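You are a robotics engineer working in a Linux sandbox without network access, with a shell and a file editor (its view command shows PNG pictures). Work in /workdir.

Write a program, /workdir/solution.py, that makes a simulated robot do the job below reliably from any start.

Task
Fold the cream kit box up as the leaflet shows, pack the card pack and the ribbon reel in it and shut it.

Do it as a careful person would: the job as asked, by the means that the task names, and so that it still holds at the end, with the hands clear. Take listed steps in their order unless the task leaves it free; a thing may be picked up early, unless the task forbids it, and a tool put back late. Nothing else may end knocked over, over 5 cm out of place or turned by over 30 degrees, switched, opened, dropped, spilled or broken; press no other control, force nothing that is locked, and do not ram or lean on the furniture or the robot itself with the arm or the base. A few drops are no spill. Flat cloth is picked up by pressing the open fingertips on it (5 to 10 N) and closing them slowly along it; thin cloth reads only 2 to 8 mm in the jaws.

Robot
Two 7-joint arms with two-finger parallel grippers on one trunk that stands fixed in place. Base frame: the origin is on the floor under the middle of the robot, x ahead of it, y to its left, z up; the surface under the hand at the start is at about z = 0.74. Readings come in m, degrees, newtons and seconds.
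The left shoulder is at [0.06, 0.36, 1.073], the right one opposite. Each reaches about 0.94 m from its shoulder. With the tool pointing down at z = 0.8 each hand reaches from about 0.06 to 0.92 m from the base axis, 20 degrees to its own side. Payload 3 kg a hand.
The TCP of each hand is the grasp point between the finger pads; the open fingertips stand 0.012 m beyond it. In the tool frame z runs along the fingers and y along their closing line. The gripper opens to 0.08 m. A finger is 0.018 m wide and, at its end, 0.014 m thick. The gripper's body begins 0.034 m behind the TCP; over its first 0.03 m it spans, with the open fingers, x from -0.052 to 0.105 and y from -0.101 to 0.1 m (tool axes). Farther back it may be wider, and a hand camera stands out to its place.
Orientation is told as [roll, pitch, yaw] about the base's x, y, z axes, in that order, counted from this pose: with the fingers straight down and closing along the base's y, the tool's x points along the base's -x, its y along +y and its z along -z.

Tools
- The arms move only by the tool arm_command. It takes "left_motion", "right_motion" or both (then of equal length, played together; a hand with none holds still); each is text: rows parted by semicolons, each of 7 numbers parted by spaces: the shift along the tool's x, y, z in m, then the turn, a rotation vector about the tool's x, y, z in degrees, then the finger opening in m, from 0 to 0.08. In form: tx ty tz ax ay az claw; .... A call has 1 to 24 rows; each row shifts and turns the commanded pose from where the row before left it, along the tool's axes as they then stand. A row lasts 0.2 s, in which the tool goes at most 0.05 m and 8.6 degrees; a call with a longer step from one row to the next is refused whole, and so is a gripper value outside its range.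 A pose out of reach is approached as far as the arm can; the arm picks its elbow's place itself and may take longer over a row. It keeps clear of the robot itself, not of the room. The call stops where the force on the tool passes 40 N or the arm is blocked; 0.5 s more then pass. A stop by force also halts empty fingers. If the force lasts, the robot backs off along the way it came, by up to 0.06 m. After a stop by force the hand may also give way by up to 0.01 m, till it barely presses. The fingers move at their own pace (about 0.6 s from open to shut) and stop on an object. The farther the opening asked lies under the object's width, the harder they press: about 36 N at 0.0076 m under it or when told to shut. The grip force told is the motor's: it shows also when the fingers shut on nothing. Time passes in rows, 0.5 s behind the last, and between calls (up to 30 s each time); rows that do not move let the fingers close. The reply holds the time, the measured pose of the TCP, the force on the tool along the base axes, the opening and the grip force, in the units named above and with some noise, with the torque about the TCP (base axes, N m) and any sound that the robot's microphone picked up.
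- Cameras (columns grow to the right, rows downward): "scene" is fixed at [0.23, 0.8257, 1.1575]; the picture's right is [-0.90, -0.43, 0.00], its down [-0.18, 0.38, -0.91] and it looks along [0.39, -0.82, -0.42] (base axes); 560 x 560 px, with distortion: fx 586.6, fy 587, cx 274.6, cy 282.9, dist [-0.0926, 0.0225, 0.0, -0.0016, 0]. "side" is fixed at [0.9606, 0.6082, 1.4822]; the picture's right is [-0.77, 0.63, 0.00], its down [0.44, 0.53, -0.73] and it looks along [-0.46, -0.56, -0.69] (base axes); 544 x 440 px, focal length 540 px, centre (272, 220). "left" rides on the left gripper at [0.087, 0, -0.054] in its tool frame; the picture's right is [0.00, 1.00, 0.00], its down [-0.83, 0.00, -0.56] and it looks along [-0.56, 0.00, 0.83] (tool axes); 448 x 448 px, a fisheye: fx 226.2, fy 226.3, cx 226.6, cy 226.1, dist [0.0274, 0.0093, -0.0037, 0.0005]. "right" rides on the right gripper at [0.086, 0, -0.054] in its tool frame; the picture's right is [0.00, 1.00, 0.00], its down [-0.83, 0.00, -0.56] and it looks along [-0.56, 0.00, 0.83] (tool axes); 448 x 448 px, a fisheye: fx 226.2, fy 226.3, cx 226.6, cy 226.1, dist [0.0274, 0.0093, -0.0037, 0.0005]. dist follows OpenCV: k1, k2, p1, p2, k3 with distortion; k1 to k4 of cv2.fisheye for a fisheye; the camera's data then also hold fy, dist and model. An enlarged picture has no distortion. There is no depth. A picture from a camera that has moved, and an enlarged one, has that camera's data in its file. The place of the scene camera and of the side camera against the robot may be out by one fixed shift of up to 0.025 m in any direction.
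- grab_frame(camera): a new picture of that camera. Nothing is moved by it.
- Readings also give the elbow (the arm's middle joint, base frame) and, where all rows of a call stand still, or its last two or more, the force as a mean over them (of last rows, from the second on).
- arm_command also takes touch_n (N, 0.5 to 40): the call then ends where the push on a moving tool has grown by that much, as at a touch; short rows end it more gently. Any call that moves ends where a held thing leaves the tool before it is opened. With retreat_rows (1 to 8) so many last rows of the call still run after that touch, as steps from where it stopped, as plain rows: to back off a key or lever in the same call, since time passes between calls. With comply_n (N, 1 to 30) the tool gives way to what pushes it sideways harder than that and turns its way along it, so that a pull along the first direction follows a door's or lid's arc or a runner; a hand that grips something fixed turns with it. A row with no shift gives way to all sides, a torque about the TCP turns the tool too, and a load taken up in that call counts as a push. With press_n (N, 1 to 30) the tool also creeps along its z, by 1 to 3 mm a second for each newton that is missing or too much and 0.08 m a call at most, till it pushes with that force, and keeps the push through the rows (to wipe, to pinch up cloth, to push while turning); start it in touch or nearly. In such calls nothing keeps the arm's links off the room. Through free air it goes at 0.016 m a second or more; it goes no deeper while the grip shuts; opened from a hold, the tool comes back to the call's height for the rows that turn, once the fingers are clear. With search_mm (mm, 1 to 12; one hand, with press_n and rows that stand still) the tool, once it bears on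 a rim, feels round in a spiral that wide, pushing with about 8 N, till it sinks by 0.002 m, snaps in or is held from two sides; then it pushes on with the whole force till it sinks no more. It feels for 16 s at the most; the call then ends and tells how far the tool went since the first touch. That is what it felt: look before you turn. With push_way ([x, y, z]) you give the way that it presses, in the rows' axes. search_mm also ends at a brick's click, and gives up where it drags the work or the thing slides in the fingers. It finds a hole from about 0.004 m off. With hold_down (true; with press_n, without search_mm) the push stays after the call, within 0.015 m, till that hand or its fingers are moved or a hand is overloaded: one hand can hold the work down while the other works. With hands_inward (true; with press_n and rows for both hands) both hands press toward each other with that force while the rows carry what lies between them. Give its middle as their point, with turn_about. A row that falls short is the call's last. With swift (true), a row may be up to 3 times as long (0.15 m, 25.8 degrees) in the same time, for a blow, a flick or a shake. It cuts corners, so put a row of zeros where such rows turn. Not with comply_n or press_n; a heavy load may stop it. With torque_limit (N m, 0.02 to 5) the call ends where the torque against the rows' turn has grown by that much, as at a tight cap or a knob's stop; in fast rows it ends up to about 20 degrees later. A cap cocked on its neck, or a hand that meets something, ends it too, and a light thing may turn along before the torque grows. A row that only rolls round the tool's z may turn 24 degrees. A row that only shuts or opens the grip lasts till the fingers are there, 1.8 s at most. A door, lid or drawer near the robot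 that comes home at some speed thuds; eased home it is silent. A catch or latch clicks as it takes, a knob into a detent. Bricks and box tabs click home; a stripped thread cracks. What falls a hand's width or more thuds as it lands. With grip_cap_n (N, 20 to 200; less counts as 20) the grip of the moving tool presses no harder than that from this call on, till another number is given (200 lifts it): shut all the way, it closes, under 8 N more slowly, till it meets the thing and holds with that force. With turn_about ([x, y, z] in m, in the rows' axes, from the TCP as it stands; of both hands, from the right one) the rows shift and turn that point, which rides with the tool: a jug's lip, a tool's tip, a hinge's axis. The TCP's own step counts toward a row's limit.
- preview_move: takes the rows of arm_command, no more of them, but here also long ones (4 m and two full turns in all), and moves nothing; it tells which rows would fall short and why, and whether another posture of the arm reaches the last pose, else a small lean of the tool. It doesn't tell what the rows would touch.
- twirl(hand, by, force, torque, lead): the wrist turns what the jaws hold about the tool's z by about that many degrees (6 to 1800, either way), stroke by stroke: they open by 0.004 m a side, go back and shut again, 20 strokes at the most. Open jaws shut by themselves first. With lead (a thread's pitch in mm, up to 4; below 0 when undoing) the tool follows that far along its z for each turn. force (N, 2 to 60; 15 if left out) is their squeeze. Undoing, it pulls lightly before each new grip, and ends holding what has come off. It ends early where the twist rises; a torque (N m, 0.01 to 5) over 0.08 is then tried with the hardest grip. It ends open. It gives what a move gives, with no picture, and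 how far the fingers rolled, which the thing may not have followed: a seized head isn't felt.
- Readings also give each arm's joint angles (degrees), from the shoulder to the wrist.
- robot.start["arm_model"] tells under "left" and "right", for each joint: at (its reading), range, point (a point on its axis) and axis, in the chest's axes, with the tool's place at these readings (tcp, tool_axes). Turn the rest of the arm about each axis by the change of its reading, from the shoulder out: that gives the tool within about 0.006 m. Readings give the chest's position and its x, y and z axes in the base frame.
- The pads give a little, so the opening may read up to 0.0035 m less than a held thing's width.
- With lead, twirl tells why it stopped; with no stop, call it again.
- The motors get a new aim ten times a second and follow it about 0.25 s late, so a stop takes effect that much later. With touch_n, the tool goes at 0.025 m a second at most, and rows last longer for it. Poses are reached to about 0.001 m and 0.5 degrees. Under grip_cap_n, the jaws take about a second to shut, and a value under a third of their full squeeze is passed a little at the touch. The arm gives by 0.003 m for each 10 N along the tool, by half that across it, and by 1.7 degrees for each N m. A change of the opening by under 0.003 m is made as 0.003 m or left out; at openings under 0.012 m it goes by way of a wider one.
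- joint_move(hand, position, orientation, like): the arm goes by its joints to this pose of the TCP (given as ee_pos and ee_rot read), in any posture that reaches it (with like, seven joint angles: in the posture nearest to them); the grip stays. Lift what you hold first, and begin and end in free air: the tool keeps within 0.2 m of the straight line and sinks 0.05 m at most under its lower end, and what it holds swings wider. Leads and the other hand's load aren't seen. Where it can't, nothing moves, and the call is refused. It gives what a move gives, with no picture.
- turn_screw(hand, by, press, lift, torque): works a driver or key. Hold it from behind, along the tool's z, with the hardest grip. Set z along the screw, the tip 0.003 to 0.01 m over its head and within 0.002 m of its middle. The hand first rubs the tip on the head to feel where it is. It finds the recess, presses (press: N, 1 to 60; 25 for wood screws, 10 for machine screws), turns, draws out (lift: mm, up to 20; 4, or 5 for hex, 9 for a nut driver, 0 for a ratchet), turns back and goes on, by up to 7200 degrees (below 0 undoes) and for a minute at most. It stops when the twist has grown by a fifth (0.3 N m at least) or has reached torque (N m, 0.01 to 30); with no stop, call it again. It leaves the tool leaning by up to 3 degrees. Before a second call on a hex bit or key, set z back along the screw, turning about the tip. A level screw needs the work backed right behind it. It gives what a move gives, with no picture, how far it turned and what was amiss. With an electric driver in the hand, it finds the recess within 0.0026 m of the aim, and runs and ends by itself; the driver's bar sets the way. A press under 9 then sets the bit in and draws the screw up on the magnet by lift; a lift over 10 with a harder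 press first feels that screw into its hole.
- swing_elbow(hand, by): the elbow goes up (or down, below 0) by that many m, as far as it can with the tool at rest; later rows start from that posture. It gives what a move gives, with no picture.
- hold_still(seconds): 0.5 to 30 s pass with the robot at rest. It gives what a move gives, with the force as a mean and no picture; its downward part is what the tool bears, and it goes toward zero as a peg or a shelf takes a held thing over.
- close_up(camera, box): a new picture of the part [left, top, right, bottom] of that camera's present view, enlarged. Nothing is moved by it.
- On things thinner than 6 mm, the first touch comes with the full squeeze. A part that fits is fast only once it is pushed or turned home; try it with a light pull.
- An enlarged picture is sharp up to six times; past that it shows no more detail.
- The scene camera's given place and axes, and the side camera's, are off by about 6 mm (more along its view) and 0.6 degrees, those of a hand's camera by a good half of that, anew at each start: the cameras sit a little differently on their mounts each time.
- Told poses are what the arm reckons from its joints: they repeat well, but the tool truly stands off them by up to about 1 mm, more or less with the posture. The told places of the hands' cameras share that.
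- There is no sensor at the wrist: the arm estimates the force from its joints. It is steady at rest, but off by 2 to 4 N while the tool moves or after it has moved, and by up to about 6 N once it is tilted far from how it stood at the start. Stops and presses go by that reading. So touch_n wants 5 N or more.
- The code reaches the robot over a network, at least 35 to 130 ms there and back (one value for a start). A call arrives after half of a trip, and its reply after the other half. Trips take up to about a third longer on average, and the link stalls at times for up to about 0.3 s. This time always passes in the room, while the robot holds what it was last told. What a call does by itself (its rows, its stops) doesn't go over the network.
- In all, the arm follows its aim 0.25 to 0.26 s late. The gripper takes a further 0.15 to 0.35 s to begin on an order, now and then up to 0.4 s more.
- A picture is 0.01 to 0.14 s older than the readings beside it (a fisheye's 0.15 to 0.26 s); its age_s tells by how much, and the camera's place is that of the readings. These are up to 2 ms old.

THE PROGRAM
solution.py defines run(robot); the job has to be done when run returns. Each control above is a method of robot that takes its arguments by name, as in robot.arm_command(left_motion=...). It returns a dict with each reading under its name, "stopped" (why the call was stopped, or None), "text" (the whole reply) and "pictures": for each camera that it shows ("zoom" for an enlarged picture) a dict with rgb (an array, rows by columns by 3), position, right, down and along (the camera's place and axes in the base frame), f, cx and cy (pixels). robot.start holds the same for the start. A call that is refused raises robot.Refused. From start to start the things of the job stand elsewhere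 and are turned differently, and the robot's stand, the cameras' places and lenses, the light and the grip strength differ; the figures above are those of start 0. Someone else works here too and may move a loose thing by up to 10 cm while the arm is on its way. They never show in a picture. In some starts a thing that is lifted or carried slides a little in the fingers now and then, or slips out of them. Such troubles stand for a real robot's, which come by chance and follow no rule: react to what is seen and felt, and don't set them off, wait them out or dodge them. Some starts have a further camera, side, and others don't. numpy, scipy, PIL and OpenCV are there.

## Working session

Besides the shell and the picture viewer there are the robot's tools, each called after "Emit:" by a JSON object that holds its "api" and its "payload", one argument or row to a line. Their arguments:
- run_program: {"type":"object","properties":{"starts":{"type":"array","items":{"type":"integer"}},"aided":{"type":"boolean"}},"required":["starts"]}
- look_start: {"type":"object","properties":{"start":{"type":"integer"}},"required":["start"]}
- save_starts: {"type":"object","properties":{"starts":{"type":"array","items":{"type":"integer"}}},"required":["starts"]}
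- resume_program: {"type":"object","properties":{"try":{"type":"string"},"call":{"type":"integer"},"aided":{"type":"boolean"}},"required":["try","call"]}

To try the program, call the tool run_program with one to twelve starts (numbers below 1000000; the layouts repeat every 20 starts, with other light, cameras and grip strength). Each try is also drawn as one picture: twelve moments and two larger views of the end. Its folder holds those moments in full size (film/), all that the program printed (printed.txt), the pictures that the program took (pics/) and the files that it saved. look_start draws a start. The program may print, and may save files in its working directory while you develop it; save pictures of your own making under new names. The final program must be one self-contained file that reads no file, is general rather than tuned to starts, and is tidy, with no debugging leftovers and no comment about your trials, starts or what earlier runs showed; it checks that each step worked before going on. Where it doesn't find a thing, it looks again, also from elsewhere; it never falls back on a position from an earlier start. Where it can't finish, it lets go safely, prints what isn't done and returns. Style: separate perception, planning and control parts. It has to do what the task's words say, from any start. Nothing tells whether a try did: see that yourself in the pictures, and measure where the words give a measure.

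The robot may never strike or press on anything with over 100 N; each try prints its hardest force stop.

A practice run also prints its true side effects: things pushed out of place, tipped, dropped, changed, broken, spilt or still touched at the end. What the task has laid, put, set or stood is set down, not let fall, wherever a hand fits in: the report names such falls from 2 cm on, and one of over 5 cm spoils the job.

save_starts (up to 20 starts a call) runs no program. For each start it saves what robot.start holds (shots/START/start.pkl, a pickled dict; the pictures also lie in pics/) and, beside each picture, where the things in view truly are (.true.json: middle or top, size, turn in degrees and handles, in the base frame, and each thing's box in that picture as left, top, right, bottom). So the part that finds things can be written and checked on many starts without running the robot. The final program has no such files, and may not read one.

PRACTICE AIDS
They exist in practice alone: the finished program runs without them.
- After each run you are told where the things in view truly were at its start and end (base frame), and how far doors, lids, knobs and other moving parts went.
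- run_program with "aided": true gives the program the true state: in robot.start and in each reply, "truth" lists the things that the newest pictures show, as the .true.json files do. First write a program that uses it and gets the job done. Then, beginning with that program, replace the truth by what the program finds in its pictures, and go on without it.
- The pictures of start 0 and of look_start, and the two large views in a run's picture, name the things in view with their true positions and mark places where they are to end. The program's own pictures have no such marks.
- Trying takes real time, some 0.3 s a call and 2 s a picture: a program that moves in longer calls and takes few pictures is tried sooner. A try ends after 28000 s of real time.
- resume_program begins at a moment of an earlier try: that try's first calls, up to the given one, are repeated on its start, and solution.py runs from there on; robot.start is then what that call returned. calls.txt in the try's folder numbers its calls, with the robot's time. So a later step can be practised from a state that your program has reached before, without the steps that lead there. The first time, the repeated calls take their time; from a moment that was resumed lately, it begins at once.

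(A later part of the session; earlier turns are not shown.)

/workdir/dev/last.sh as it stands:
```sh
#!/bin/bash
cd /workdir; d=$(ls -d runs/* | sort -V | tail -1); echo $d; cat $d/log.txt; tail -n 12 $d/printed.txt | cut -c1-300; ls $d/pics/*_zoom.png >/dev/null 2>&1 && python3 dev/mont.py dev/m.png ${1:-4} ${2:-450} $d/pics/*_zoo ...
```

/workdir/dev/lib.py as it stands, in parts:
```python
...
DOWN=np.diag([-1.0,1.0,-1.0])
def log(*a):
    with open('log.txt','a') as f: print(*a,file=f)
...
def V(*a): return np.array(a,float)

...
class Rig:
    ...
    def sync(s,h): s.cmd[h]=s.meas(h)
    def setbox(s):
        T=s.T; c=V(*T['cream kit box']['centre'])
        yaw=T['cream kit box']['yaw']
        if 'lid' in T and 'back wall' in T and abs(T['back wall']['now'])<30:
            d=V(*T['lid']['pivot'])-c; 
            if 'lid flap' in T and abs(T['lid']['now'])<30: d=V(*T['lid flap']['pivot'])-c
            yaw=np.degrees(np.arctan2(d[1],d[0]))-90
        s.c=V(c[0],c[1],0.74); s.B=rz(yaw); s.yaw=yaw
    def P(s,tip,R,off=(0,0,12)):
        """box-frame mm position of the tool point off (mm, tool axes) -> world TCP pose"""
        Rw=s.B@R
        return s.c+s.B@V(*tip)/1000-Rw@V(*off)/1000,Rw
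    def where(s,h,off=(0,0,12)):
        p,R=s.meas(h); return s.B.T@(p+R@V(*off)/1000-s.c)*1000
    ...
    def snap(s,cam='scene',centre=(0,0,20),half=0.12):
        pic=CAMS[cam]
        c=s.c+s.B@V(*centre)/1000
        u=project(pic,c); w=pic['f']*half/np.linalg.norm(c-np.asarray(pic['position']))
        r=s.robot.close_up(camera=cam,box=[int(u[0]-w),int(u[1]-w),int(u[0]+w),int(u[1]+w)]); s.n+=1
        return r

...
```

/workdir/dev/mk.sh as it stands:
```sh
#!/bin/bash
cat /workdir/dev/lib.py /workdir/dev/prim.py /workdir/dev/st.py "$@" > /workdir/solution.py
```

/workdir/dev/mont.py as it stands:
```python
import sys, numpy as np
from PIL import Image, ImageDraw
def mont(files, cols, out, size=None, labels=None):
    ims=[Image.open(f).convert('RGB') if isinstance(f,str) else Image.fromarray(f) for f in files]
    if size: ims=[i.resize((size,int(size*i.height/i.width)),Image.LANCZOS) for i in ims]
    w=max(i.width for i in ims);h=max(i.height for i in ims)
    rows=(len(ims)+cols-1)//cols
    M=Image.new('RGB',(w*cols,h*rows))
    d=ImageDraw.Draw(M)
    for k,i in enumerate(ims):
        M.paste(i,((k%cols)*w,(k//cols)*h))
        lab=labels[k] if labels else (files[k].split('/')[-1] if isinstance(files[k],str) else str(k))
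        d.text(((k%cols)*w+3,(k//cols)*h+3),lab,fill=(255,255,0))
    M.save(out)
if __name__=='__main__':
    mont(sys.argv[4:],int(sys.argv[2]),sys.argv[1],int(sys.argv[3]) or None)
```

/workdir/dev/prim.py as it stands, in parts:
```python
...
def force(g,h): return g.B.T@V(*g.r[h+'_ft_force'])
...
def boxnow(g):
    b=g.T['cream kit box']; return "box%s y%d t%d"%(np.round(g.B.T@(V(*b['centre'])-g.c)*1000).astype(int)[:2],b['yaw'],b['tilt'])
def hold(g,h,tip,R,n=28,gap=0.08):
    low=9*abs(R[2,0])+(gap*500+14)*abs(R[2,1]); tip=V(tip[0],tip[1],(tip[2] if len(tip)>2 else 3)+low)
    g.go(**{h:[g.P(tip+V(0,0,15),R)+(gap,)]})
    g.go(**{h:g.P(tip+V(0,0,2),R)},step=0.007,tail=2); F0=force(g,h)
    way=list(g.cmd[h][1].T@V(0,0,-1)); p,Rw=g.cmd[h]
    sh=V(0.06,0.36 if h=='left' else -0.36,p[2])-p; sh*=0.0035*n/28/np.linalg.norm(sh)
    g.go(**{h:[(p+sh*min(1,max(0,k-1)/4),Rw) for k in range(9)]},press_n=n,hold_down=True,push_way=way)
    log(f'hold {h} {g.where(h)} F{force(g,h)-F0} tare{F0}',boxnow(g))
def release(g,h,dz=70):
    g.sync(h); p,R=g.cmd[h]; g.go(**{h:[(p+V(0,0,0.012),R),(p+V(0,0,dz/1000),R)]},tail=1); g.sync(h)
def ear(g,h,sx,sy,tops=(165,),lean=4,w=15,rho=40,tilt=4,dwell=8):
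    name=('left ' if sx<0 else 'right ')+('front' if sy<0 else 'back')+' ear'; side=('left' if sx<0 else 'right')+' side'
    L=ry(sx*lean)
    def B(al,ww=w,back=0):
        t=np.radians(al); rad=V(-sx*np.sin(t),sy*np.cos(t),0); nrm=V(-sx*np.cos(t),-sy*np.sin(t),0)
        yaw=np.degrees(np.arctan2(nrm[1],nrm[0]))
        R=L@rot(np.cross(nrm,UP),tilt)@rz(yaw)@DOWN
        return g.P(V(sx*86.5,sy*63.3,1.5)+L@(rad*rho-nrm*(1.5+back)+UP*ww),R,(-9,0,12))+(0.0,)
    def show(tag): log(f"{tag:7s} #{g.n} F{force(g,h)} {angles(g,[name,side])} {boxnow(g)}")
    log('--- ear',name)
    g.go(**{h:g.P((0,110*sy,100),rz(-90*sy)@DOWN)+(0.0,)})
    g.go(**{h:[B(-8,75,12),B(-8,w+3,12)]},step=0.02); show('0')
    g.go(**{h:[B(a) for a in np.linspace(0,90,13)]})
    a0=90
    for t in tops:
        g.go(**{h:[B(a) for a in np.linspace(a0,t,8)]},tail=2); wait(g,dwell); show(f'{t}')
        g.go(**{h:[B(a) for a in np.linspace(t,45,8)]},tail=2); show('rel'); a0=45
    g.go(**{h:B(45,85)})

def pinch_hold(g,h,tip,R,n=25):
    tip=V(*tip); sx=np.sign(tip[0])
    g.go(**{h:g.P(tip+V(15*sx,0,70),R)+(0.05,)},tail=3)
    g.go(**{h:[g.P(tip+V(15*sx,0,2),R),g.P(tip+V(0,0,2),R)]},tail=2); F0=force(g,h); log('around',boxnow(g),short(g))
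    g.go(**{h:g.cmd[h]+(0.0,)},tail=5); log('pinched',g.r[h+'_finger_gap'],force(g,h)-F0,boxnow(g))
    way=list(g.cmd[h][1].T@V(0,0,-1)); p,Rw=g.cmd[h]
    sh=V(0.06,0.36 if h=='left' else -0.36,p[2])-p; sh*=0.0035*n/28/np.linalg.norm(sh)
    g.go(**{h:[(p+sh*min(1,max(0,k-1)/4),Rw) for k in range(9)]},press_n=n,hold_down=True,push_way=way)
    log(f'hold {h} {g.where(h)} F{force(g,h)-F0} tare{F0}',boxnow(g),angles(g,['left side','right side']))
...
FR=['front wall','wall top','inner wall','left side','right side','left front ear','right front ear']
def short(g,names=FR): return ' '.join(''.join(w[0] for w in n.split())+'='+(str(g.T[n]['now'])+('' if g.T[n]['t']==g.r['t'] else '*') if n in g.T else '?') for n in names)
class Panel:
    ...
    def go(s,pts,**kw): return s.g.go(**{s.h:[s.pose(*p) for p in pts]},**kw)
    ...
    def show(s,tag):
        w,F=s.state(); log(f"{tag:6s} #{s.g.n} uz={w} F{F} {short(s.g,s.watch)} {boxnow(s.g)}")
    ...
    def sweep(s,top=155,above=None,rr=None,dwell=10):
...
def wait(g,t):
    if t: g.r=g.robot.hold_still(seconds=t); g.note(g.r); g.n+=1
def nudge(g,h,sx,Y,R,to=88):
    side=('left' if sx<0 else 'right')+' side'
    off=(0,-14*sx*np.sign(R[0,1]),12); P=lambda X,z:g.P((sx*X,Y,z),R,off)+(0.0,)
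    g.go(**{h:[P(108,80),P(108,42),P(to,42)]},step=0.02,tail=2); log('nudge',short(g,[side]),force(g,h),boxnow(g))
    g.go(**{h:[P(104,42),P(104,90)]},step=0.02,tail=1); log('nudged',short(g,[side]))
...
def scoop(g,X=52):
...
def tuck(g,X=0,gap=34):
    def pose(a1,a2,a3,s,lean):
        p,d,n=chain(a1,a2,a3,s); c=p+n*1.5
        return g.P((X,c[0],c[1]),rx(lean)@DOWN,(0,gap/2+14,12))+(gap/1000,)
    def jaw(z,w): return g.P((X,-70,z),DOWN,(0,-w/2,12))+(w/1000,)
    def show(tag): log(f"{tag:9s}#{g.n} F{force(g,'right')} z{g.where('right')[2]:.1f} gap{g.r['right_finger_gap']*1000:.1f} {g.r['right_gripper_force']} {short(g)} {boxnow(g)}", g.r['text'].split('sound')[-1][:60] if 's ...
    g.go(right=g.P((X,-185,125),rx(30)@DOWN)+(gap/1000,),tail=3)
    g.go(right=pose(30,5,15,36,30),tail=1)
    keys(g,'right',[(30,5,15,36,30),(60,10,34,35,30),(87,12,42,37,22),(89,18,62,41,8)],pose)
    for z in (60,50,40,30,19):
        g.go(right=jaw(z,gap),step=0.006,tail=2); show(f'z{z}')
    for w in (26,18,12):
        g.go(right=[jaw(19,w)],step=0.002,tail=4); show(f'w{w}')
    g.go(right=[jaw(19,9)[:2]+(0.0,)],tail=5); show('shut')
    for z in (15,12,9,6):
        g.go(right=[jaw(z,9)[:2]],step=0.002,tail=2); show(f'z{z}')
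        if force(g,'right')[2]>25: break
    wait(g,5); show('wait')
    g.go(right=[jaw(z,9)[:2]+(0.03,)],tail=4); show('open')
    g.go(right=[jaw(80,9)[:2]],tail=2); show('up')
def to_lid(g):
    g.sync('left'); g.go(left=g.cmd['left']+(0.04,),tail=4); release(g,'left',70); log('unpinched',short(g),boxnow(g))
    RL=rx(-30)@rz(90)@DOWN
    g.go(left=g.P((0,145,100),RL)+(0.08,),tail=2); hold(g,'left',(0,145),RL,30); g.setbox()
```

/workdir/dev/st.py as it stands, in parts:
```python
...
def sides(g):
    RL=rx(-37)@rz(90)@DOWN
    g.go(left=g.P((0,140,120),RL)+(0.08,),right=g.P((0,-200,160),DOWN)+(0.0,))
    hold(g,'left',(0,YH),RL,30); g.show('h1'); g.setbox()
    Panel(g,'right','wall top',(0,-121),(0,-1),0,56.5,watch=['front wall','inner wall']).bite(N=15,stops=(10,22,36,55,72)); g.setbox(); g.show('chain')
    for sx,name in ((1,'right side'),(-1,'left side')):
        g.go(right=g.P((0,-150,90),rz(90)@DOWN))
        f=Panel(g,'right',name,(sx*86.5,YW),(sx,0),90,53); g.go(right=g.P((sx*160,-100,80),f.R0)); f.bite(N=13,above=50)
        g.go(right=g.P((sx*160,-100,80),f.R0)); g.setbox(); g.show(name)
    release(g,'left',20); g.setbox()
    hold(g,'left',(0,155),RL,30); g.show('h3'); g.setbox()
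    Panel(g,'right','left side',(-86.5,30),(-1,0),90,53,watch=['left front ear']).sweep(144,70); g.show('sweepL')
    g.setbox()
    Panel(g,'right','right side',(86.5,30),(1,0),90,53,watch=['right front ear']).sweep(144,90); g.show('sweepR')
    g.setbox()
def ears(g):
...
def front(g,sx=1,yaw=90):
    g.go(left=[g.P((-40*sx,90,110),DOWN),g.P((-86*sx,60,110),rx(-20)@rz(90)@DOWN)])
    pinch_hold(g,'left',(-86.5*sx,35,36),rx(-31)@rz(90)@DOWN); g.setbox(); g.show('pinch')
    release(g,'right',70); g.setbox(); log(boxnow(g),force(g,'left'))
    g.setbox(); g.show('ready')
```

```bash
cd /workdir; dev/last.sh 2 450 | cut -c1-170
```

```text
runs/033_start16
unpinched fw=43.5 wt=6.5 iw=27.3 ls=84.4 rs=79.6 lfe=80.9 rfe=79.8 box[0 0] y5 t0
hold left [  1.3 144.6   7.2] F[ 3.9 -3.6 29.7] tare[-0.3  1.9 -0.6] box[0 0] y5 t0
[60 10 34] #120 F[ 1.4 -2.1  0.9] gap34 fw=61.4 wt=8.4 iw=33.1 ls=84.4* rs=79.6* lfe=83.8 rfe=81.9 box[0 0] y5 t0
[87 12 42] #121 F[-0.7 -2.   0.4] gap34 fw=89.4 wt=10.3 iw=37.8 ls=84.4* rs=79.6* lfe=89.5 rfe=90.0 box[0 0] y5 t0
[89 18 62] #122 F[-0.1 -3.2  2.4] gap33 fw=93.0 wt=18.2 iw=54.6 ls=84.4* rs=79.6* lfe=108.6 rfe=103.3 box[0 0] y5 t0
z60      #123 F[-4.3 -5.6  7. ] z63.1 gap33.0 0.0 fw=93.2 wt=21.5 iw=62.3 ls=84.4* rs=79.6* lfe=111.3 rfe=104.2 box[0 0] y5 t0 
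z50      #124 F[-8.8 -9.5 23.1] z60.5 gap32.5 0.1 fw=93.1 wt=21.2 iw=67.2 ls=84.4* rs=79.6* lfe=111.0 rfe=104.5 box[0 0] y5 t0 
ABORT stopped in row 3 (right hand): the force on the tool passed its limit at 48 N (the readings are from after the stop); the commanded pose is now the measured one [-4
abort      #125 t=302 L [  1.8 145.4   7.5] e[0.7 0.8 0.3] F[-1.9  1.7  3.2] R [  1.5 -52.9  60.4] e[ 1.4 -0.2 20.4] F[-2.1 -3.3  4.8] box[1 2 1] y5 t0
```

```bash
cd /workdir; python3 - <<'E'
s=open('dev/prim.py').read()
s=s.replace("B(-8,75,12),B(-8,w+3,12)","B(-26,75,12),B(-26,w+3,12)").replace("np.linspace(0,90,13)","np.linspace(-22,90,15)")
s=s.replace("[(30,5,15,36,30),(60,10,34,35,30),(87,12,42,37,22),(89,18,62,41,8)]","[(30,5,15,44,30),(60,9,33,44,30),(84,11,40,43,24),(86,18,62,39,10)]")
s=s.replace("def nudge(g,h,sx,Y,R,to=88)","def nudge(g,h,sx,Y,R,to=86.5)")
open('dev/prim.py','w').write(s)
s=open('dev/st.py').read()
s=s.replace('sweep(144,','sweep(153,').replace("(136,)","(148,)").replace("(140,)","(146,)")
open('dev/st.py','w').write(s)
E
cat > dev/e11.py <<'E'
def run(robot):
    g=Rig(robot); g.setbox()
    sides(g); ears(g); front(g)
    scoop(g); g.setbox(); g.show('scoop'); to_lid(g); tuck(g); g.show('tuck')
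    g.go(right=g.P((0,-200,150),DOWN))
    g.snap('scene',(0,0,40),0.14); g.snap('side',(0,0,40),0.14)
E
dev/mk.sh dev/e11.py; python3 dev/dry.py 16 | tail -10
```

```text
sweepR       t=112 hands(33, 'cam', 'block') arms(62, 'cam', 'l7') lim(32, 'r', 2) err0
ear          t=138 hands(50, 'stalk', 'bar') arms(121, 'cam', 'l7') lim(36, 'r', 2) err0
ear          t=164 hands(51, 'stalk', 'bar') arms(119, 'cam', 'l7') lim(25, 'r', 4) err0
h4           t=171 hands(145, 'stalk', 'f1') arms(205, 'cam', 'l7') lim(35, 'r', 4) err0
ear          t=201 hands(17, 'bar', 'block') arms(61, 'bar', 'l7') lim(35, 'l', 4) err0
ear          t=231 hands(17, 'bar', 'block') arms(61, 'bar', 'l7') lim(21, 'l', 4) err0
pinch        t=242 hands(61, 'cam', 'block') arms(98, 'bar', 'l7') lim(28, 'l', 4) err0
ready        t=243 hands(59, 'cam', 'block') arms(123, 'cam', 'l7') lim(44, 'r', 4) err0
scoop        t=267 hands(23, 'cam', 'cam') arms(46, 'w6', 'w6') lim(45, 'r', 4) err0
tuck         t=311 hands(40, 'stalk', 'bar') arms(79, 'w6', 'bar') lim(31, 'l', 4) err0
```

Emit:
{"api": "run_program", "payload": {
  "starts": [16],
  "aided": true
}}

```text
start 16: the program ran to its end; ended at 71 s after 45 calls; force stops 1, the hardest at 40 N; side effects: kitbox lid is still touched; picture: runs/034_start16/film.png
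truly, at the start (base frame, m): cream kit box middle [0.537, 0.017, 0.741], turned 4.0 degrees; card pack middle [0.539, -0.259, 0.756], turned -85.0 degrees; cream kit box inside top [0.536, 0.019, 0.743], turned 4.0 degrees; ribbon reel middle [0.669, -0.255, 0.756], turned -88.0 degrees; cream kit box right back ear middle [0.643, 0.117, 0.741], turned to 0.0 degrees (shut 90.0, open 0.0); cream kit box right lid wing middle [0.625, 0.208, 0.741], turned to 0.0 degrees (shut 90.0, open 0.0); cream kit box right side middle [0.649, 0.025, 0.741], turned to -0.0 degrees (shut 90.0, open 0.0); cream kit box back wall middle [0.53, 0.11, 0.741], turned to -0.0 degrees (shut 90.0, open 0.0); cream kit box lid middle [0.524, 0.198, 0.741], turned to -0.0 degrees (shut 90.0, open 0.0); leaflet middle [0.888, -0.013, 0.873], turned -93.0 degrees; cream kit box right front ear middle [0.656, -0.067, 0.741], turned to -0.0 degrees (shut 90.0, open 0.0); cream kit box lid flap middle [0.519, 0.281, 0.741], turned to 0.0 degrees (shut 90.0, open 0.0); goods board middle [0.609, -0.257, 0.744], turned -88.0 degrees; cream kit box left back ear middle [0.417, 0.102, 0.741], turned to 0.0 degrees (shut 90.0, open 0.0); cream kit box front wall middle [0.543, -0.076, 0.741], turned to -0.0 degrees (shut 90.0, open 0.0); cream kit box left lid wing middle [0.423, 0.194, 0.741], turned to 0.0 degrees (shut 90.0, open 0.0)
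truly, at the end (base frame, m): cream kit box middle [0.536, 0.019, 0.742], turned 4.0 degrees; card pack middle [0.539, -0.259, 0.756], turned -85.0 degrees; cream kit box inside top [0.536, 0.021, 0.743], turned 4.0 degrees; ribbon reel middle [0.669, -0.255, 0.756], turned -88.0 degrees; cream kit box lid middle [0.523, 0.2, 0.741], turned to 0.1 degrees (shut 90.0, open 0.0); cream kit box back wall middle [0.529, 0.112, 0.742], turned to -0.1 degrees (shut 90.0, open 0.0); cream kit box left front ear middle [0.431, -0.081, 0.749], turned to -0.0 degrees (shut 90.0, open 0.0); cream kit box right lid wing middle [0.625, 0.21, 0.742], turned to 0.1 degrees (shut 90.0, open 0.0); cream kit box lid flap middle [0.518, 0.283, 0.742], turned to 0.0 degrees (shut 90.0, open 0.0); cream kit box left lid wing middle [0.422, 0.196, 0.742], turned to 0.1 degrees (shut 90.0, open 0.0); cream kit box right back ear middle [0.64, 0.119, 0.751], turned to 0.1 degrees (shut 90.0, open 0.0); cream kit box left back ear middle [0.418, 0.104, 0.75], turned to 0.2 degrees (shut 90.0, open 0.0); cream kit box left side middle [0.424, 0.011, 0.749], turned to 17.3 degrees (shut 90.0, open 0.0); cream kit box inner wall middle [0.546, -0.129, 0.756], turned to 26.3 degrees (shut 90.0, open 0.0); cream kit box front wall middle [0.542, -0.074, 0.742], turned to 0.3 degrees (shut 90.0, open 0.0); cream kit box wall top middle [0.544, -0.104, 0.742], turned to 4.9 degrees (shut 90.0, open 0.0)
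truly, parts that move: cream kit box right back ear turns from 90 (shut) to 0 (open) degrees: 0 at the start, 0 to 0.1 on the way, 0.1 at the end; cream kit box right lid wing turns from 90 (shut) to 0 (open) degrees: 0 at the start, 0 to 0.1 on the way, 0.1 at the end; cream kit box right side turns from 90 (shut) to 0 (open) degrees: -0 at the start, -0 to 48.9 on the way, 20.8 at the end; cream kit box back wall turns from 90 (shut) to 0 (open) degrees: -0 at the start, -0.1 to 0.2 on the way, -0.1 at the end; cream kit box lid turns from 90 (shut) to 0 (open) degrees: -0 at the start, -0.2 to 0.1 on the way, 0.1 at the end; cream kit box right front ear turns from 90 (shut) to 0 (open) degrees: -0 at the start, -0 to -0 on the way, -0 at the end; cream kit box lid flap turns from 90 (shut) to 0 (open) degrees: 0 at the start, 0 to 0 on the way, 0 at the end; cream kit box left back ear turns from 90 (shut) to 0 (open) degrees: 0 at the start, 0 to 0.2 on the way, 0.2 at the end
```

```bash
cd /workdir; dev/last.sh 2 450 | cut -c1-150 | tail -n +31 | grep -v -E "^(---|0  |90 |ear |sweep|hold|h4|box|around|pinch)"
```

```text
(no output)
```

```bash
cd /workdir; tail -n 6 runs/034*/log.txt | cut -c1-330; tail -n 6 runs/034*/calls.txt; grep -E "^(h3|hold)" runs/034*/log.txt runs/032*/log.txt | cut -c1-150 | head -8
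```

```text
up30   #36 uz=[43.9 20.6] F[11.4  0.7] ls=23.2 box[3 1] y4 t0
up50   #37 uz=[33.4 36. ] F[15.1  7.4] ls=43.4 box[3 1] y4 t0
rel    #38 uz=[60.  39.7] F[ 0.6 -1.7] ls=17.3 box[3 1] y4 t0
left side  #39 t=67 R [-164.9  -99.4   78.8] e[-0.6 -0.6 -1.2] F[ 0.6  0.8 -0.5] box[0 0 1] y4 t0
ABORT stopped in row 2 (left hand): the force on the tool passed its limit at 40 N (the readings are from after the stop); the commanded pose is now the measured one [6.6, 30.4, 9.3, 131.4, 80.4, 30.8, 32.8] [-7.6, 11.9, 43.0, 151.8, -23.1, 21.1, -36.6]
abort      #43 t=71 L [  0.7 154.2   8.4] e[ 4.  -2.4 -2. ] F[-1.1  3.6  0.8] R [-162.5 -100.2   79. ] e[ 0.4 -0.7 -1. ] F[-0.3 -1.3 -0.7] box[0 0 2] y4 t0
40 67.8 s arm_command
41 69.0 s arm_command
42 70.4 s arm_command
43 71.3 s arm_command
44 71.4 s close_up
45 71.4 s close_up
runs/034_start16/log.txt:hold left [ 0.1 40.   7.8] F[ 0.7 -2.1 29.8] tare[0.1 0.5 0. ] box[0 0] y4 t0
runs/032_start16/log.txt:hold left [ 0.1 40.   7.8] F[ 0.7 -2.1 29.8] tare[0.1 0.5 0. ] box[0 0] y4 t0
runs/032_start16/log.txt:hold left [  0.2 154.5   7.9] F[ 0.1 -3.5 31.1] tare[ 0.5  2.5 -0.2] box[0 0] y4 t0
runs/032_start16/log.txt:h3         #43 t=72 L [  0.2 154.5   7.9] e[0. 0. 0.] F[ 0.5 -1.  30.9] box[0 0 2] y4 t0
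runs/032_start16/log.txt:hold right [   0.7 -108.7    4.9] F[ 4.2  0.9 22.3] tare[-0.  -0.1  1.2] box[0 0] y4 t0
runs/032_start16/log.txt:hold left [-86.5  34.6  36.1] F[ 1.  -3.5 23.8] tare[-1.7  1.9 -1. ] box[1 0] y4 t0 left side=89.6 right side=83.1
```

```bash
cd /workdir; python3 - <<'E'
s=open('dev/prim.py').read()
a=s.index('def hold('); b=s.index('def release(')
s=s[:a]+'''def bear(g,h,n,F0):
    way=list(g.cmd[h][1].T@V(0,0,-1)); p,Rw=g.cmd[h]
    sh=V(0.06,0.36 if h=='left' else -0.36,p[2])-p; sh*=0.0035*n/28/np.linalg.norm(sh)
    q=p+V(0,0,-0.002-0.00025*n)+sh*0.7
    g.go(**{h:(q,Rw)},step=0.003,tail=2); log('   pre',force(g,h)-F0)
    g.go(**{h:[(q+sh*0.3*min(1,k/3),Rw) for k in range(6)]},press_n=n,hold_down=True,push_way=way)
def hold(g,h,tip,R,n=28,gap=0.08):
    low=9*abs(R[2,0])+(gap*500+14)*abs(R[2,1]); tip=V(tip[0],tip[1],(tip[2] if len(tip)>2 else 3)+low)
    g.go(**{h:[g.P(tip+V(0,0,15),R)+(gap,)]})
    g.go(**{h:g.P(tip+V(0,0,2),R)},step=0.007,tail=2); F0=force(g,h); bear(g,h,n,F0)
    log(f'hold {h} {g.where(h)} F{force(g,h)-F0} tare{F0}',boxnow(g))
'''+s[b:]
a=s.index("    way=list(g.cmd[h][1].T@V(0,0,-1)); p,Rw=g.cmd[h]",s.index('def pinch_hold')); b=s.index("    log(f'hold {h}",a)
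s=s[:a]+"    g.cmd[h]=(g.cmd[h][0]+V(0,0,0.002),g.cmd[h][1]); g.sync(h); bear(g,h,n,F0)\n"+s[b:]
open('dev/prim.py','w').write(s)
E
dev/mk.sh dev/e11.py; python3 dev/dry.py 16 | tail -1
```

```text
tuck         t=316 hands(40, 'stalk', 'bar') arms(74, 'w6', 'bar') lim(32, 'l', 4) err0
```

Emit:
{"api": "run_program", "payload": {
  "starts": [16],
  "aided": true
}}

```text
start 16: the program ran to its end; ended at 344 s after 147 calls; force stops 0; side effects: kitbox lid is still touched; picture: runs/035_start16/film.png
truly, at the start (base frame, m): cream kit box middle [0.537, 0.017, 0.741], turned 4.0 degrees; card pack middle [0.539, -0.259, 0.756], turned -85.0 degrees; cream kit box inside top [0.536, 0.019, 0.743], turned 4.0 degrees; ribbon reel middle [0.669, -0.255, 0.756], turned -88.0 degrees; cream kit box right back ear middle [0.643, 0.117, 0.741], turned to 0.0 degrees (shut 90.0, open 0.0); cream kit box right lid wing middle [0.625, 0.208, 0.741], turned to 0.0 degrees (shut 90.0, open 0.0); cream kit box right side middle [0.649, 0.025, 0.741], turned to -0.0 degrees (shut 90.0, open 0.0); cream kit box back wall middle [0.53, 0.11, 0.741], turned to -0.0 degrees (shut 90.0, open 0.0); cream kit box lid middle [0.524, 0.198, 0.741], turned to -0.0 degrees (shut 90.0, open 0.0); leaflet middle [0.888, -0.013, 0.873], turned -93.0 degrees; cream kit box right front ear middle [0.656, -0.067, 0.741], turned to -0.0 degrees (shut 90.0, open 0.0); cream kit box lid flap middle [0.519, 0.281, 0.741], turned to 0.0 degrees (shut 90.0, open 0.0); goods board middle [0.609, -0.257, 0.744], turned -88.0 degrees; cream kit box left back ear middle [0.417, 0.102, 0.741], turned to 0.0 degrees (shut 90.0, open 0.0); cream kit box front wall middle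 [0.543, -0.076, 0.741], turned to -0.0 degrees (shut 90.0, open 0.0); cream kit box left lid wing middle [0.423, 0.194, 0.741], turned to 0.0 degrees (shut 90.0, open 0.0)
truly, at the end (base frame, m): cream kit box middle [0.538, 0.023, 0.742], turned 5.0 degrees; card pack middle [0.539, -0.259, 0.756], turned -85.0 degrees; cream kit box inside top [0.538, 0.025, 0.743], turned 5.0 degrees; ribbon reel middle [0.669, -0.255, 0.756], turned -88.0 degrees; cream kit box lid middle [0.522, 0.204, 0.741], turned to 0.3 degrees (shut 90.0, open 0.0); cream kit box back wall middle [0.53, 0.116, 0.742], turned to -0.3 degrees (shut 90.0, open 0.0); cream kit box right back ear middle [0.591, 0.094, 0.77], turned to 85.4 degrees (shut 90.0, open 0.0); cream kit box right lid wing middle [0.623, 0.216, 0.742], turned to 0.3 degrees (shut 90.0, open 0.0); cream kit box left back ear middle [0.475, 0.083, 0.769], turned to 85.5 degrees (shut 90.0, open 0.0); cream kit box left lid wing middle [0.421, 0.198, 0.742], turned to 0.4 degrees (shut 90.0, open 0.0); cream kit box lid flap middle [0.515, 0.287, 0.741], turned to 0.1 degrees (shut 90.0, open 0.0); cream kit box wall top middle [0.547, -0.076, 0.787], turned to 32.4 degrees (shut 90.0, open 0.0); cream kit box inner wall middle [0.545, -0.052, 0.8], turned to 73.8 degrees (shut 90.0, open 0.0); cream kit box right side middle [0.626, 0.031, 0.768], turned to 86.7 degrees (shut 90.0, open 0.0); cream kit box left side middle [0.451, 0.016, 0.768], turned to 88.3 degrees (shut 90.0, open 0.0); cream kit box front wall middle [0.545, -0.06, 0.763], turned to 52.1 degrees (shut 90.0, open 0.0)
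truly, parts that move: cream kit box right back ear turns from 90 (shut) to 0 (open) degrees: 0 at the start, -19.8 to 144.7 on the way, 85.4 at the end; cream kit box right lid wing turns from 90 (shut) to 0 (open) degrees: 0 at the start, 0 to 0.3 on the way, 0.3 at the end; cream kit box right side turns from 90 (shut) to 0 (open) degrees: -0 at the start, -0 to 145 on the way, 86.7 at the end; cream kit box back wall turns from 90 (shut) to 0 (open) degrees: -0 at the start, -2.9 to 0.7 on the way, -0.3 at the end; cream kit box lid turns from 90 (shut) to 0 (open) degrees: -0 at the start, -0.2 to 2.7 on the way, 0.3 at the end; cream kit box right front ear turns from 90 (shut) to 0 (open) degrees: -0 at the start, -19.5 to 146.2 on the way, 86.4 at the end; cream kit box lid flap turns from 90 (shut) to 0 (open) degrees: 0 at the start, 0 to 0.1 on the way, 0.1 at the end; cream kit box left back ear turns from 90 (shut) to 0 (open) degrees: 0 at the start, -27.8 to 144.6 on the way, 85.5 at the end
```

```bash
cd /workdir; dev/last.sh 2 450 | cut -c1-150 | grep -v -E "^(---|0  |90 |ear |sweep|h[0-9]|box|around|pinch|up[0-9]|in |chain|left side|right side)"
```

```text
runs/035_start16
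   pre [-1.8 -0.7 16. ]
hold left [ 0.  40.1  7.8] F[-1.7 -1.1 30.7] tare[0.1 0.5 0. ] box[-1  0] y4 t0
rel    #16 uz=[63.7 54.8] F[0.6 0.6] wt=2.0 fw=-0.0 iw=28.3 box[1 2] y4 t0
rel    #29 uz=[59.4 42.9] F[-1.   0.8] rs=20.3 box[-2 -1] y3 t0
rel    #40 uz=[59.4 38.9] F[0.4 0.9] ls=17.3 box[2 1] y4 t0
   pre [-1.9 -0.7 19.2]
hold left [ -0.2 154.8   7.9] F[-1.  -2.1 29.8] tare[-0.   1.3 -1.1] box[0 0] y4 t0
o153   #51 uz=[-36.1  23.3] F[7.2 7.1] ls=147.8 lfe=-27.6 box[1 1] y4 t0
rel    #52 uz=[41.8 40.4] F[-0.8 -1.2] ls=87.7 lfe=-12.1 box[1 1] y4 t0
o153   #58 uz=[-33.6  25.1] F[4.6 7. ] rs=145.0 rfe=-19.5 box[0 0] y4 t0
rel    #59 uz=[43.4 41. ] F[0.5 0.1] rs=86.0 rfe=-6.9 box[0 0] y4 t0
148     #65 F[-0.6  0.   0.6] right front ear=146.1 right side=80.2 box[0 0] y4 t0
rel     #66 F[-1.4 -0.2  1. ] right front ear=86.4 right side=80.0 box[0 0] y4 t0
148     #72 F[-0.1 -1.5  0. ] left front ear=145.5 left side=81.2 box[0 0] y4 t0
rel     #73 F[-1.4 -0.   0.1] left front ear=86.0 left side=81.2 box[0 0] y4 t0
   pre [ 0.3 -0.5 12. ]
hold right [   0.1 -108.6    4.9] F[-0.9 -1.  24.1] tare[0.  0.4 0.9] box[0 0] y4 t0
146     #86 F[-1.3  2.4 -1.9] right back ear=144.6 right side=80.7 box[0 0] y4 t0
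rel     #87 F[-0.8  1.6 -1.2] right back ear=85.6 right side=80.6 box[0 0] y4 t0
nudge rs=91.3 [-1.3  1.  -0.5] box[0 0] y4 t0
nudged rs=86.7
146     #97 F[-0.2  2.8  0.6] left back ear=144.6 left side=82.7 box[0 0] y4 t0
rel     #98 F[-0.4  0.2 -0.9] left back ear=85.7 left side=82.2 box[0 0] y4 t0
   pre [-1.9 -2.4 21. ]
hold left [-86.9  33.1  36.7] F[-2.  -2.3 23.8] tare[-1.1  0.7  1.3] box[0 0] y4 t0 left side=90.1 right side=86.6
ready      #106 t=267 R [  -2.4 -109.6   65. ] e[0. 0. 0.] F[ 0.4 -2.3 -2.5] box[0 0 1] y4 t0
under fw=-0.1 wt=2.1 iw=28.1 ls=90.3 rs=86.6 lfe=85.9 rfe=86.3
[ 0  8 30] #109 F[ 1.9  0.2 -0.9] gap80 fw=3.1 wt=4.8 iw=32.2 ls=90.3 rs=86.6 lfe=85.9 rfe=86.3 box[0 1] y4 t0
[14 12 32] #110 F[ 3.   0.7 -1.6] gap80 fw=11.3 wt=6.6 iw=35.6 ls=91.5 rs=86.6 lfe=86.1 rfe=86.3 box[1 1] y4 t2
[35 12 32] #111 F[ 3.2 -3.4 -1.6] gap80 fw=31.6 wt=7.4 iw=36.7 ls=91.4 rs=86.6 lfe=87.7 rfe=86.3 box[1 2] y5 t2
[62 12 32] #112 F[ 0.1 -1.6  0.2] gap80 fw=57.6 wt=8.0 iw=38.8 ls=89.8 rs=86.6 lfe=87.6 rfe=86.3 box[1 3] y5 t0
[86 14 32] #113 F[ 1.7 -2.4 -1.8] gap80 fw=83.3 wt=7.5 iw=38.1 ls=89.8 rs=86.3 lfe=89.2 rfe=88.8 box[1 3] y5 t0
waited fw=83.3 wt=7.5 iw=38.0 ls=89.8 rs=86.3 lfe=89.2 rfe=88.8
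[35 10 22] #115 F[1.6 0.2 0.7] gap80 fw=45.7 wt=3.7 iw=29.1 ls=89.8 rs=86.3 lfe=86.7 rfe=86.4 box[1 3] y5 t0
scooped 116 fw=45.7 wt=3.7 iw=29.1 ls=89.7 rs=86.3 lfe=86.6 rfe=86.4
scoop      #116 t=292 R [  50.7 -116.9  146.9] e[0.4 0.1 0. ] F[-0.   1.1 -1.4] box[0 0 1] y5 t0
unpinched fw=45.7 wt=3.7 iw=29.1 ls=88.5 rs=86.3 lfe=86.0 rfe=86.4 box[0 0] y5 t0
   pre [ 2.3 -2.5 17.9]
hold left [  0.4 144.7   7.3] F[ 0.4 -4.6 31.8] tare[-0.7  2.5 -1. ] box[0 0] y5 t0
[60  9 33] #126 F[-0.  -0.5 -1. ] gap34 fw=61.9 wt=5.1 iw=34.0 ls=88.5* rs=86.3* lfe=86.8 rfe=86.4 box[0 0] y5 t0
[84 11 40] #127 F[ 0.9 -0.3 -0.1] gap34 fw=83.9 wt=8.4 iw=42.7 ls=88.5* rs=86.3* lfe=89.0 rfe=88.8 box[0 0] y5 t0
[86 18 62] #128 F[-1.3 -0.8  2.2] gap34 fw=84.0 wt=14.6 iw=66.1 ls=88.5* rs=86.3* lfe=89.0 rfe=88.8 box[0 0] y5 t0
z60      #129 F[-0.4 -2.2  2.5] z61.1 gap33.5 0.1 fw=90.5 wt=15.1 iw=76.6 ls=87.6 rs=86.3* lfe=90.1 rfe=90.1 box[0 0] y5 t0 
z50      #130 F[-0.4 -1.1  5.7] z51.4 gap33.5 0.0 fw=90.5 wt=15.6 iw=94.7 ls=87.6 rs=86.0 lfe=90.0 rfe=90.1 box[0 0] y5 t0 
z40      #131 F[-0.1 -0.3  3.8] z41.0 gap33.8 0.1 fw=89.7 wt=14.2 iw=112.9 ls=87.6 rs=86.0 lfe=89.6 rfe=89.6 box[0 0] y5 t0 
z30      #132 F[-1.1  1.6  2. ] z30.5 gap33.8 0.7 fw=89.3 wt=12.6 iw=125.2 ls=87.6 rs=86.4 lfe=89.6 rfe=89.5 box[0 0] y5 t0 
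z19      #133 F[ 0.6 -0.2  2.6] z20.0 gap33.8 1.1 fw=90.4 wt=14.9 iw=130.7 ls=87.6 rs=86.9 lfe=90.0 rfe=89.9 box[0 0] y5 t0 
w26      #134 F[0.7 4.5 0.6] z18.6 gap27.0 3.9 fw=90.4 wt=23.3 iw=129.3 ls=87.8 rs=87.2 lfe=89.9 rfe=89.9 box[0 0] y5 t0 
w18      #135 F[ 2.   5.9 -0.2] z18.4 gap18.7 4.4 fw=90.4 wt=38.1 iw=125.9 ls=88.1 rs=87.6 lfe=89.9 rfe=89.9 box[0 0] y5 t0 
w12      #136 F[-0.5  4.4 -2. ] z18.1 gap13.0 5.3 fw=90.5 wt=49.6 iw=123.3 ls=88.3 rs=87.9 lfe=89.9 rfe=89.9 box[0 0] y5 t0 
shut     #137 F[2.5 6.2 0. ] z18.1 gap8.6 35.4 fw=90.5 wt=57.5 iw=121.9 ls=88.4 rs=88.0 lfe=90.0 rfe=90.0 box[0 0] y5 t0 
z15      #138 F[0.1 4.1 2.1] z16.1 gap8.6 34.7 fw=90.5 wt=58.3 iw=121.1 ls=88.4 rs=88.0 lfe=90.0 rfe=90.0 box[0 0] y5 t1 
z12      #139 F[-3.4  2.4  9.4] z16.0 gap8.6 34.8 fw=90.5 wt=58.8 iw=120.6 ls=88.4 rs=88.0 lfe=90.0 rfe=90.0 box[0 0] y5 t1 
z9       #140 F[-5.8  1.  17.3] z16.0 gap8.6 35.3 fw=90.5 wt=59.3 iw=120.2 ls=88.4 rs=88.0 lfe=90.0 rfe=90.0 box[0 0] y5 t1 
z6       #141 F[-8.2 -0.3 23.2] z15.9 gap8.6 35.5 fw=90.5 wt=59.6 iw=119.9 ls=88.4 rs=88.0 lfe=90.0 rfe=90.0 box[0 0] y5 t0 
wait     #142 F[-7.1 -0.2 22.6] z15.7 gap8.6 34.8 fw=90.5 wt=60.3 iw=119.3 ls=88.4 rs=88.0 lfe=90.0 rfe=90.0 box[0 0] y5 t0 
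open     #143 F[-0.4  1.7 -0.2] z16.1 gap29.9 0.6 fw=89.4 wt=50.6 iw=114.0 ls=88.4 rs=88.0 lfe=89.6 rfe=89.5 box[0 0] y5 t0 
up       #144 F[ 0.3 -0.2 -0.7] z79.9 gap29.9 0.1 fw=52.1 wt=32.4 iw=73.8 ls=88.4* rs=88.0* lfe=86.1 rfe=86.4 box[0 0] y5 t0 
tuck       #144 t=342 R [ -0.2 -65.3  79.9] e[-0.2  0.2 -0.1] F[ 0.3 -0.2 -0.7] box[0 0 2] y5 t0
```

```bash
cd /workdir; cat > dev/e12.py <<'E'
def run(robot):
    g=Rig(robot); g.setbox(); g.n=136; X=0
    def jaw(z,w): return g.P((X,-69,z),DOWN,(0,-w/2,12))+(w/1000,)
    def show(tag): log(f"{tag:6s}#{g.n} F{force(g,'right')} z{g.where('right')[2]:.1f} gap{g.r['right_finger_gap']*1000:.1f} {g.r['right_gripper_force']} {short(g,FR[:3])} {boxnow(g)}",[k for k in g.r if not k.startswith(('left','right'))][-3:], g.r.get('sound'))
    g.go(right=jaw(17,9.6),tail=5); show('w9.6')
    for z in (14,12,10,8,6,4,2):
        g.go(right=[jaw(z,9.6)],step=0.001,tail=2); show(f'z{z}')
        if force(g,'right')[2]>25: break
    wait(g,8); show('wait')
    g.go(right=[jaw(z,9)[:2]+(0.03,)],tail=4); show('open')
    g.go(right=[jaw(80,9)[:2]],tail=2); show('up')
    g.go(right=g.P((0,-200,150),DOWN))
    g.snap('scene',(0,0,40),0.14); g.snap('side',(0,0,40),0.14)
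E
dev/mk.sh dev/e12.py
```

```text
(no output)
```

Emit:
{"api": "resume_program", "payload": {
  "try": "035_start16",
  "call": 136,
  "aided": true
}}

```text
start 16: the program ran to its end; ended at 353 s after 14 calls; force stops 0; side effects: kitbox lid is still touched; picture: runs/036_start16/film.png
truly, at the start (base frame, m): cream kit box middle [0.537, 0.017, 0.741], turned 4.0 degrees; card pack middle [0.539, -0.259, 0.756], turned -85.0 degrees; cream kit box inside top [0.536, 0.019, 0.743], turned 4.0 degrees; ribbon reel middle [0.669, -0.255, 0.756], turned -88.0 degrees; cream kit box right back ear middle [0.643, 0.117, 0.741], turned to 0.0 degrees (shut 90.0, open 0.0); cream kit box right lid wing middle [0.625, 0.208, 0.741], turned to 0.0 degrees (shut 90.0, open 0.0); cream kit box right side middle [0.649, 0.025, 0.741], turned to -0.0 degrees (shut 90.0, open 0.0); cream kit box back wall middle [0.53, 0.11, 0.741], turned to -0.0 degrees (shut 90.0, open 0.0); cream kit box lid middle [0.524, 0.198, 0.741], turned to -0.0 degrees (shut 90.0, open 0.0); leaflet middle [0.888, -0.013, 0.873], turned -93.0 degrees; cream kit box right front ear middle [0.656, -0.067, 0.741], turned to -0.0 degrees (shut 90.0, open 0.0); cream kit box lid flap middle [0.519, 0.281, 0.741], turned to 0.0 degrees (shut 90.0, open 0.0); goods board middle [0.609, -0.257, 0.744], turned -88.0 degrees; cream kit box left back ear middle [0.417, 0.102, 0.741], turned to 0.0 degrees (shut 90.0, open 0.0); cream kit box front wall middle [0.543, -0.076, 0.741], turned to -0.0 degrees (shut 90.0, open 0.0); cream kit box left lid wing middle [0.423, 0.194, 0.741], turned to 0.0 degrees (shut 90.0, open 0.0)
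truly, at the end (base frame, m): cream kit box middle [0.538, 0.023, 0.742], turned 5.0 degrees; card pack middle [0.539, -0.259, 0.756], turned -85.0 degrees; cream kit box inside top [0.538, 0.025, 0.743], turned 5.0 degrees; ribbon reel middle [0.669, -0.255, 0.756], turned -88.0 degrees; cream kit box lid middle [0.522, 0.204, 0.741], turned to 0.6 degrees (shut 90.0, open 0.0); cream kit box back wall middle [0.53, 0.116, 0.742], turned to -0.8 degrees (shut 90.0, open 0.0); cream kit box right back ear middle [0.59, 0.093, 0.769], turned to 85.5 degrees (shut 90.0, open 0.0); cream kit box right lid wing middle [0.623, 0.216, 0.742], turned to 0.3 degrees (shut 90.0, open 0.0); cream kit box left back ear middle [0.475, 0.083, 0.769], turned to 85.6 degrees (shut 90.0, open 0.0); cream kit box left lid wing middle [0.421, 0.198, 0.742], turned to 0.4 degrees (shut 90.0, open 0.0); cream kit box lid flap middle [0.515, 0.287, 0.741], turned to 0.1 degrees (shut 90.0, open 0.0); cream kit box right side middle [0.625, 0.031, 0.768], turned to 88.8 degrees (shut 90.0, open 0.0); cream kit box wall top middle [0.544, -0.04, 0.795], turned to 81.6 degrees (shut 90.0, open 0.0); cream kit box left side middle [0.452, 0.015, 0.768], turned to 88.8 degrees (shut 90.0, open 0.0); goods board middle [0.609, -0.257, 0.744], turned -88.0 degrees; cream kit box front wall middle [0.544, -0.043, 0.768], turned to 89.5 degrees (shut 90.0, open 0.0)
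truly, parts that move: cream kit box right back ear turns from 90 (shut) to 0 (open) degrees: 0 at the start, -19.8 to 144.7 on the way, 85.5 at the end; cream kit box right lid wing turns from 90 (shut) to 0 (open) degrees: 0 at the start, 0 to 0.3 on the way, 0.3 at the end; cream kit box right side turns from 90 (shut) to 0 (open) degrees: -0 at the start, -0 to 145 on the way, 88.8 at the end; cream kit box back wall turns from 90 (shut) to 0 (open) degrees: -0 at the start, -1.5 to 0.7 on the way, -0.8 at the end; cream kit box lid turns from 90 (shut) to 0 (open) degrees: -0 at the start, -0.2 to 1.4 on the way, 0.6 at the end; cream kit box right front ear turns from 90 (shut) to 0 (open) degrees: -0 at the start, -19.5 to 146.2 on the way, 89.6 at the end; cream kit box lid flap turns from 90 (shut) to 0 (open) degrees: 0 at the start, 0 to 0.1 on the way, 0.1 at the end; cream kit box left back ear turns from 90 (shut) to 0 (open) degrees: 0 at the start, -27.8 to 144.6 on the way, 85.6 at the end
```

```bash
cd /workdir; dev/last.sh 2 450 | cut -c1-170
```

```text
runs/036_start16
w9.6  #137 F[ 0.1  5.8 -1.1] z17.5 gap10.1 3.4 fw=90.6 wt=56.1 iw=122.2 box[0 0] y5 t0 ['chest axes', 'truth', 'pictures'] None
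z14   #138 F[0.2 5.4 0.8] z15.7 gap10.1 2.8 fw=90.6 wt=57.9 iw=121.3 box[0 0] y5 t0 ['chest axes', 'truth', 'pictures'] None
z12   #139 F[-0.3  4.8  2.2] z14.4 gap9.9 3.3 fw=90.5 wt=58.8 iw=120.6 box[0 0] y5 t0 ['chest axes', 'truth', 'pictures'] None
z10   #140 F[-0.6  5.1  3.2] z12.6 gap10.1 2.8 fw=90.5 wt=59.1 iw=120.3 box[0 0] y5 t0 ['chest axes', 'truth', 'pictures'] None
   stopped stopped in row 4 (right hand): the held thing left the tool; the comma
z8    #141 F[0.3 1.2 0.1] z12.6 gap9.6 1.5 fw=90.5 wt=59.3 iw=119.4 box[0 0] y5 t0 ['stopped in row 4 (right hand)', 'truth', 'pictures'] None
z6    #142 F[-8.   1.7 13.5] z12.2 gap9.9 2.1 fw=90.4 wt=60.0 iw=118.7 box[0 0] y5 t0 ['chest axes', 'truth', 'pictures'] None
z4    #143 F[-7.3  2.  16.9] z12.1 gap9.9 1.8 fw=90.3 wt=61.8 iw=117.0 box[0 0] y5 t0 ['chest axes', 'truth', 'pictures'] None
z2    #144 F[-9.   1.2 20.8] z11.6 gap10.1 3.3 fw=90.0 wt=67.2 iw=111.6 box[0 0] y5 t0 ['chest axes', 'truth', 'pictures'] None
wait  #145 F[-7.3  1.6 19.4] z11.1 gap10.1 3.5 fw=89.8 wt=72.1 iw=107.0 box[0 0] y5 t0 ['chest axes', 'truth', 'pictures'] None
   ! heard: click, click
open  #146 F[-7.4  1.4 18.3] z10.2 gap29.4 0.0 fw=89.5 wt=81.6 iw=97.5 box[0 0] y5 t0 ['heard', 'truth', 'pictures'] None
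up    #147 F[-0.4 -1.8 -1. ] z80.1 gap29.4 0.0 fw=89.5 wt=81.6 iw=97.5 box[0 0] y5 t0 ['chest axes', 'truth', 'pictures'] None
```

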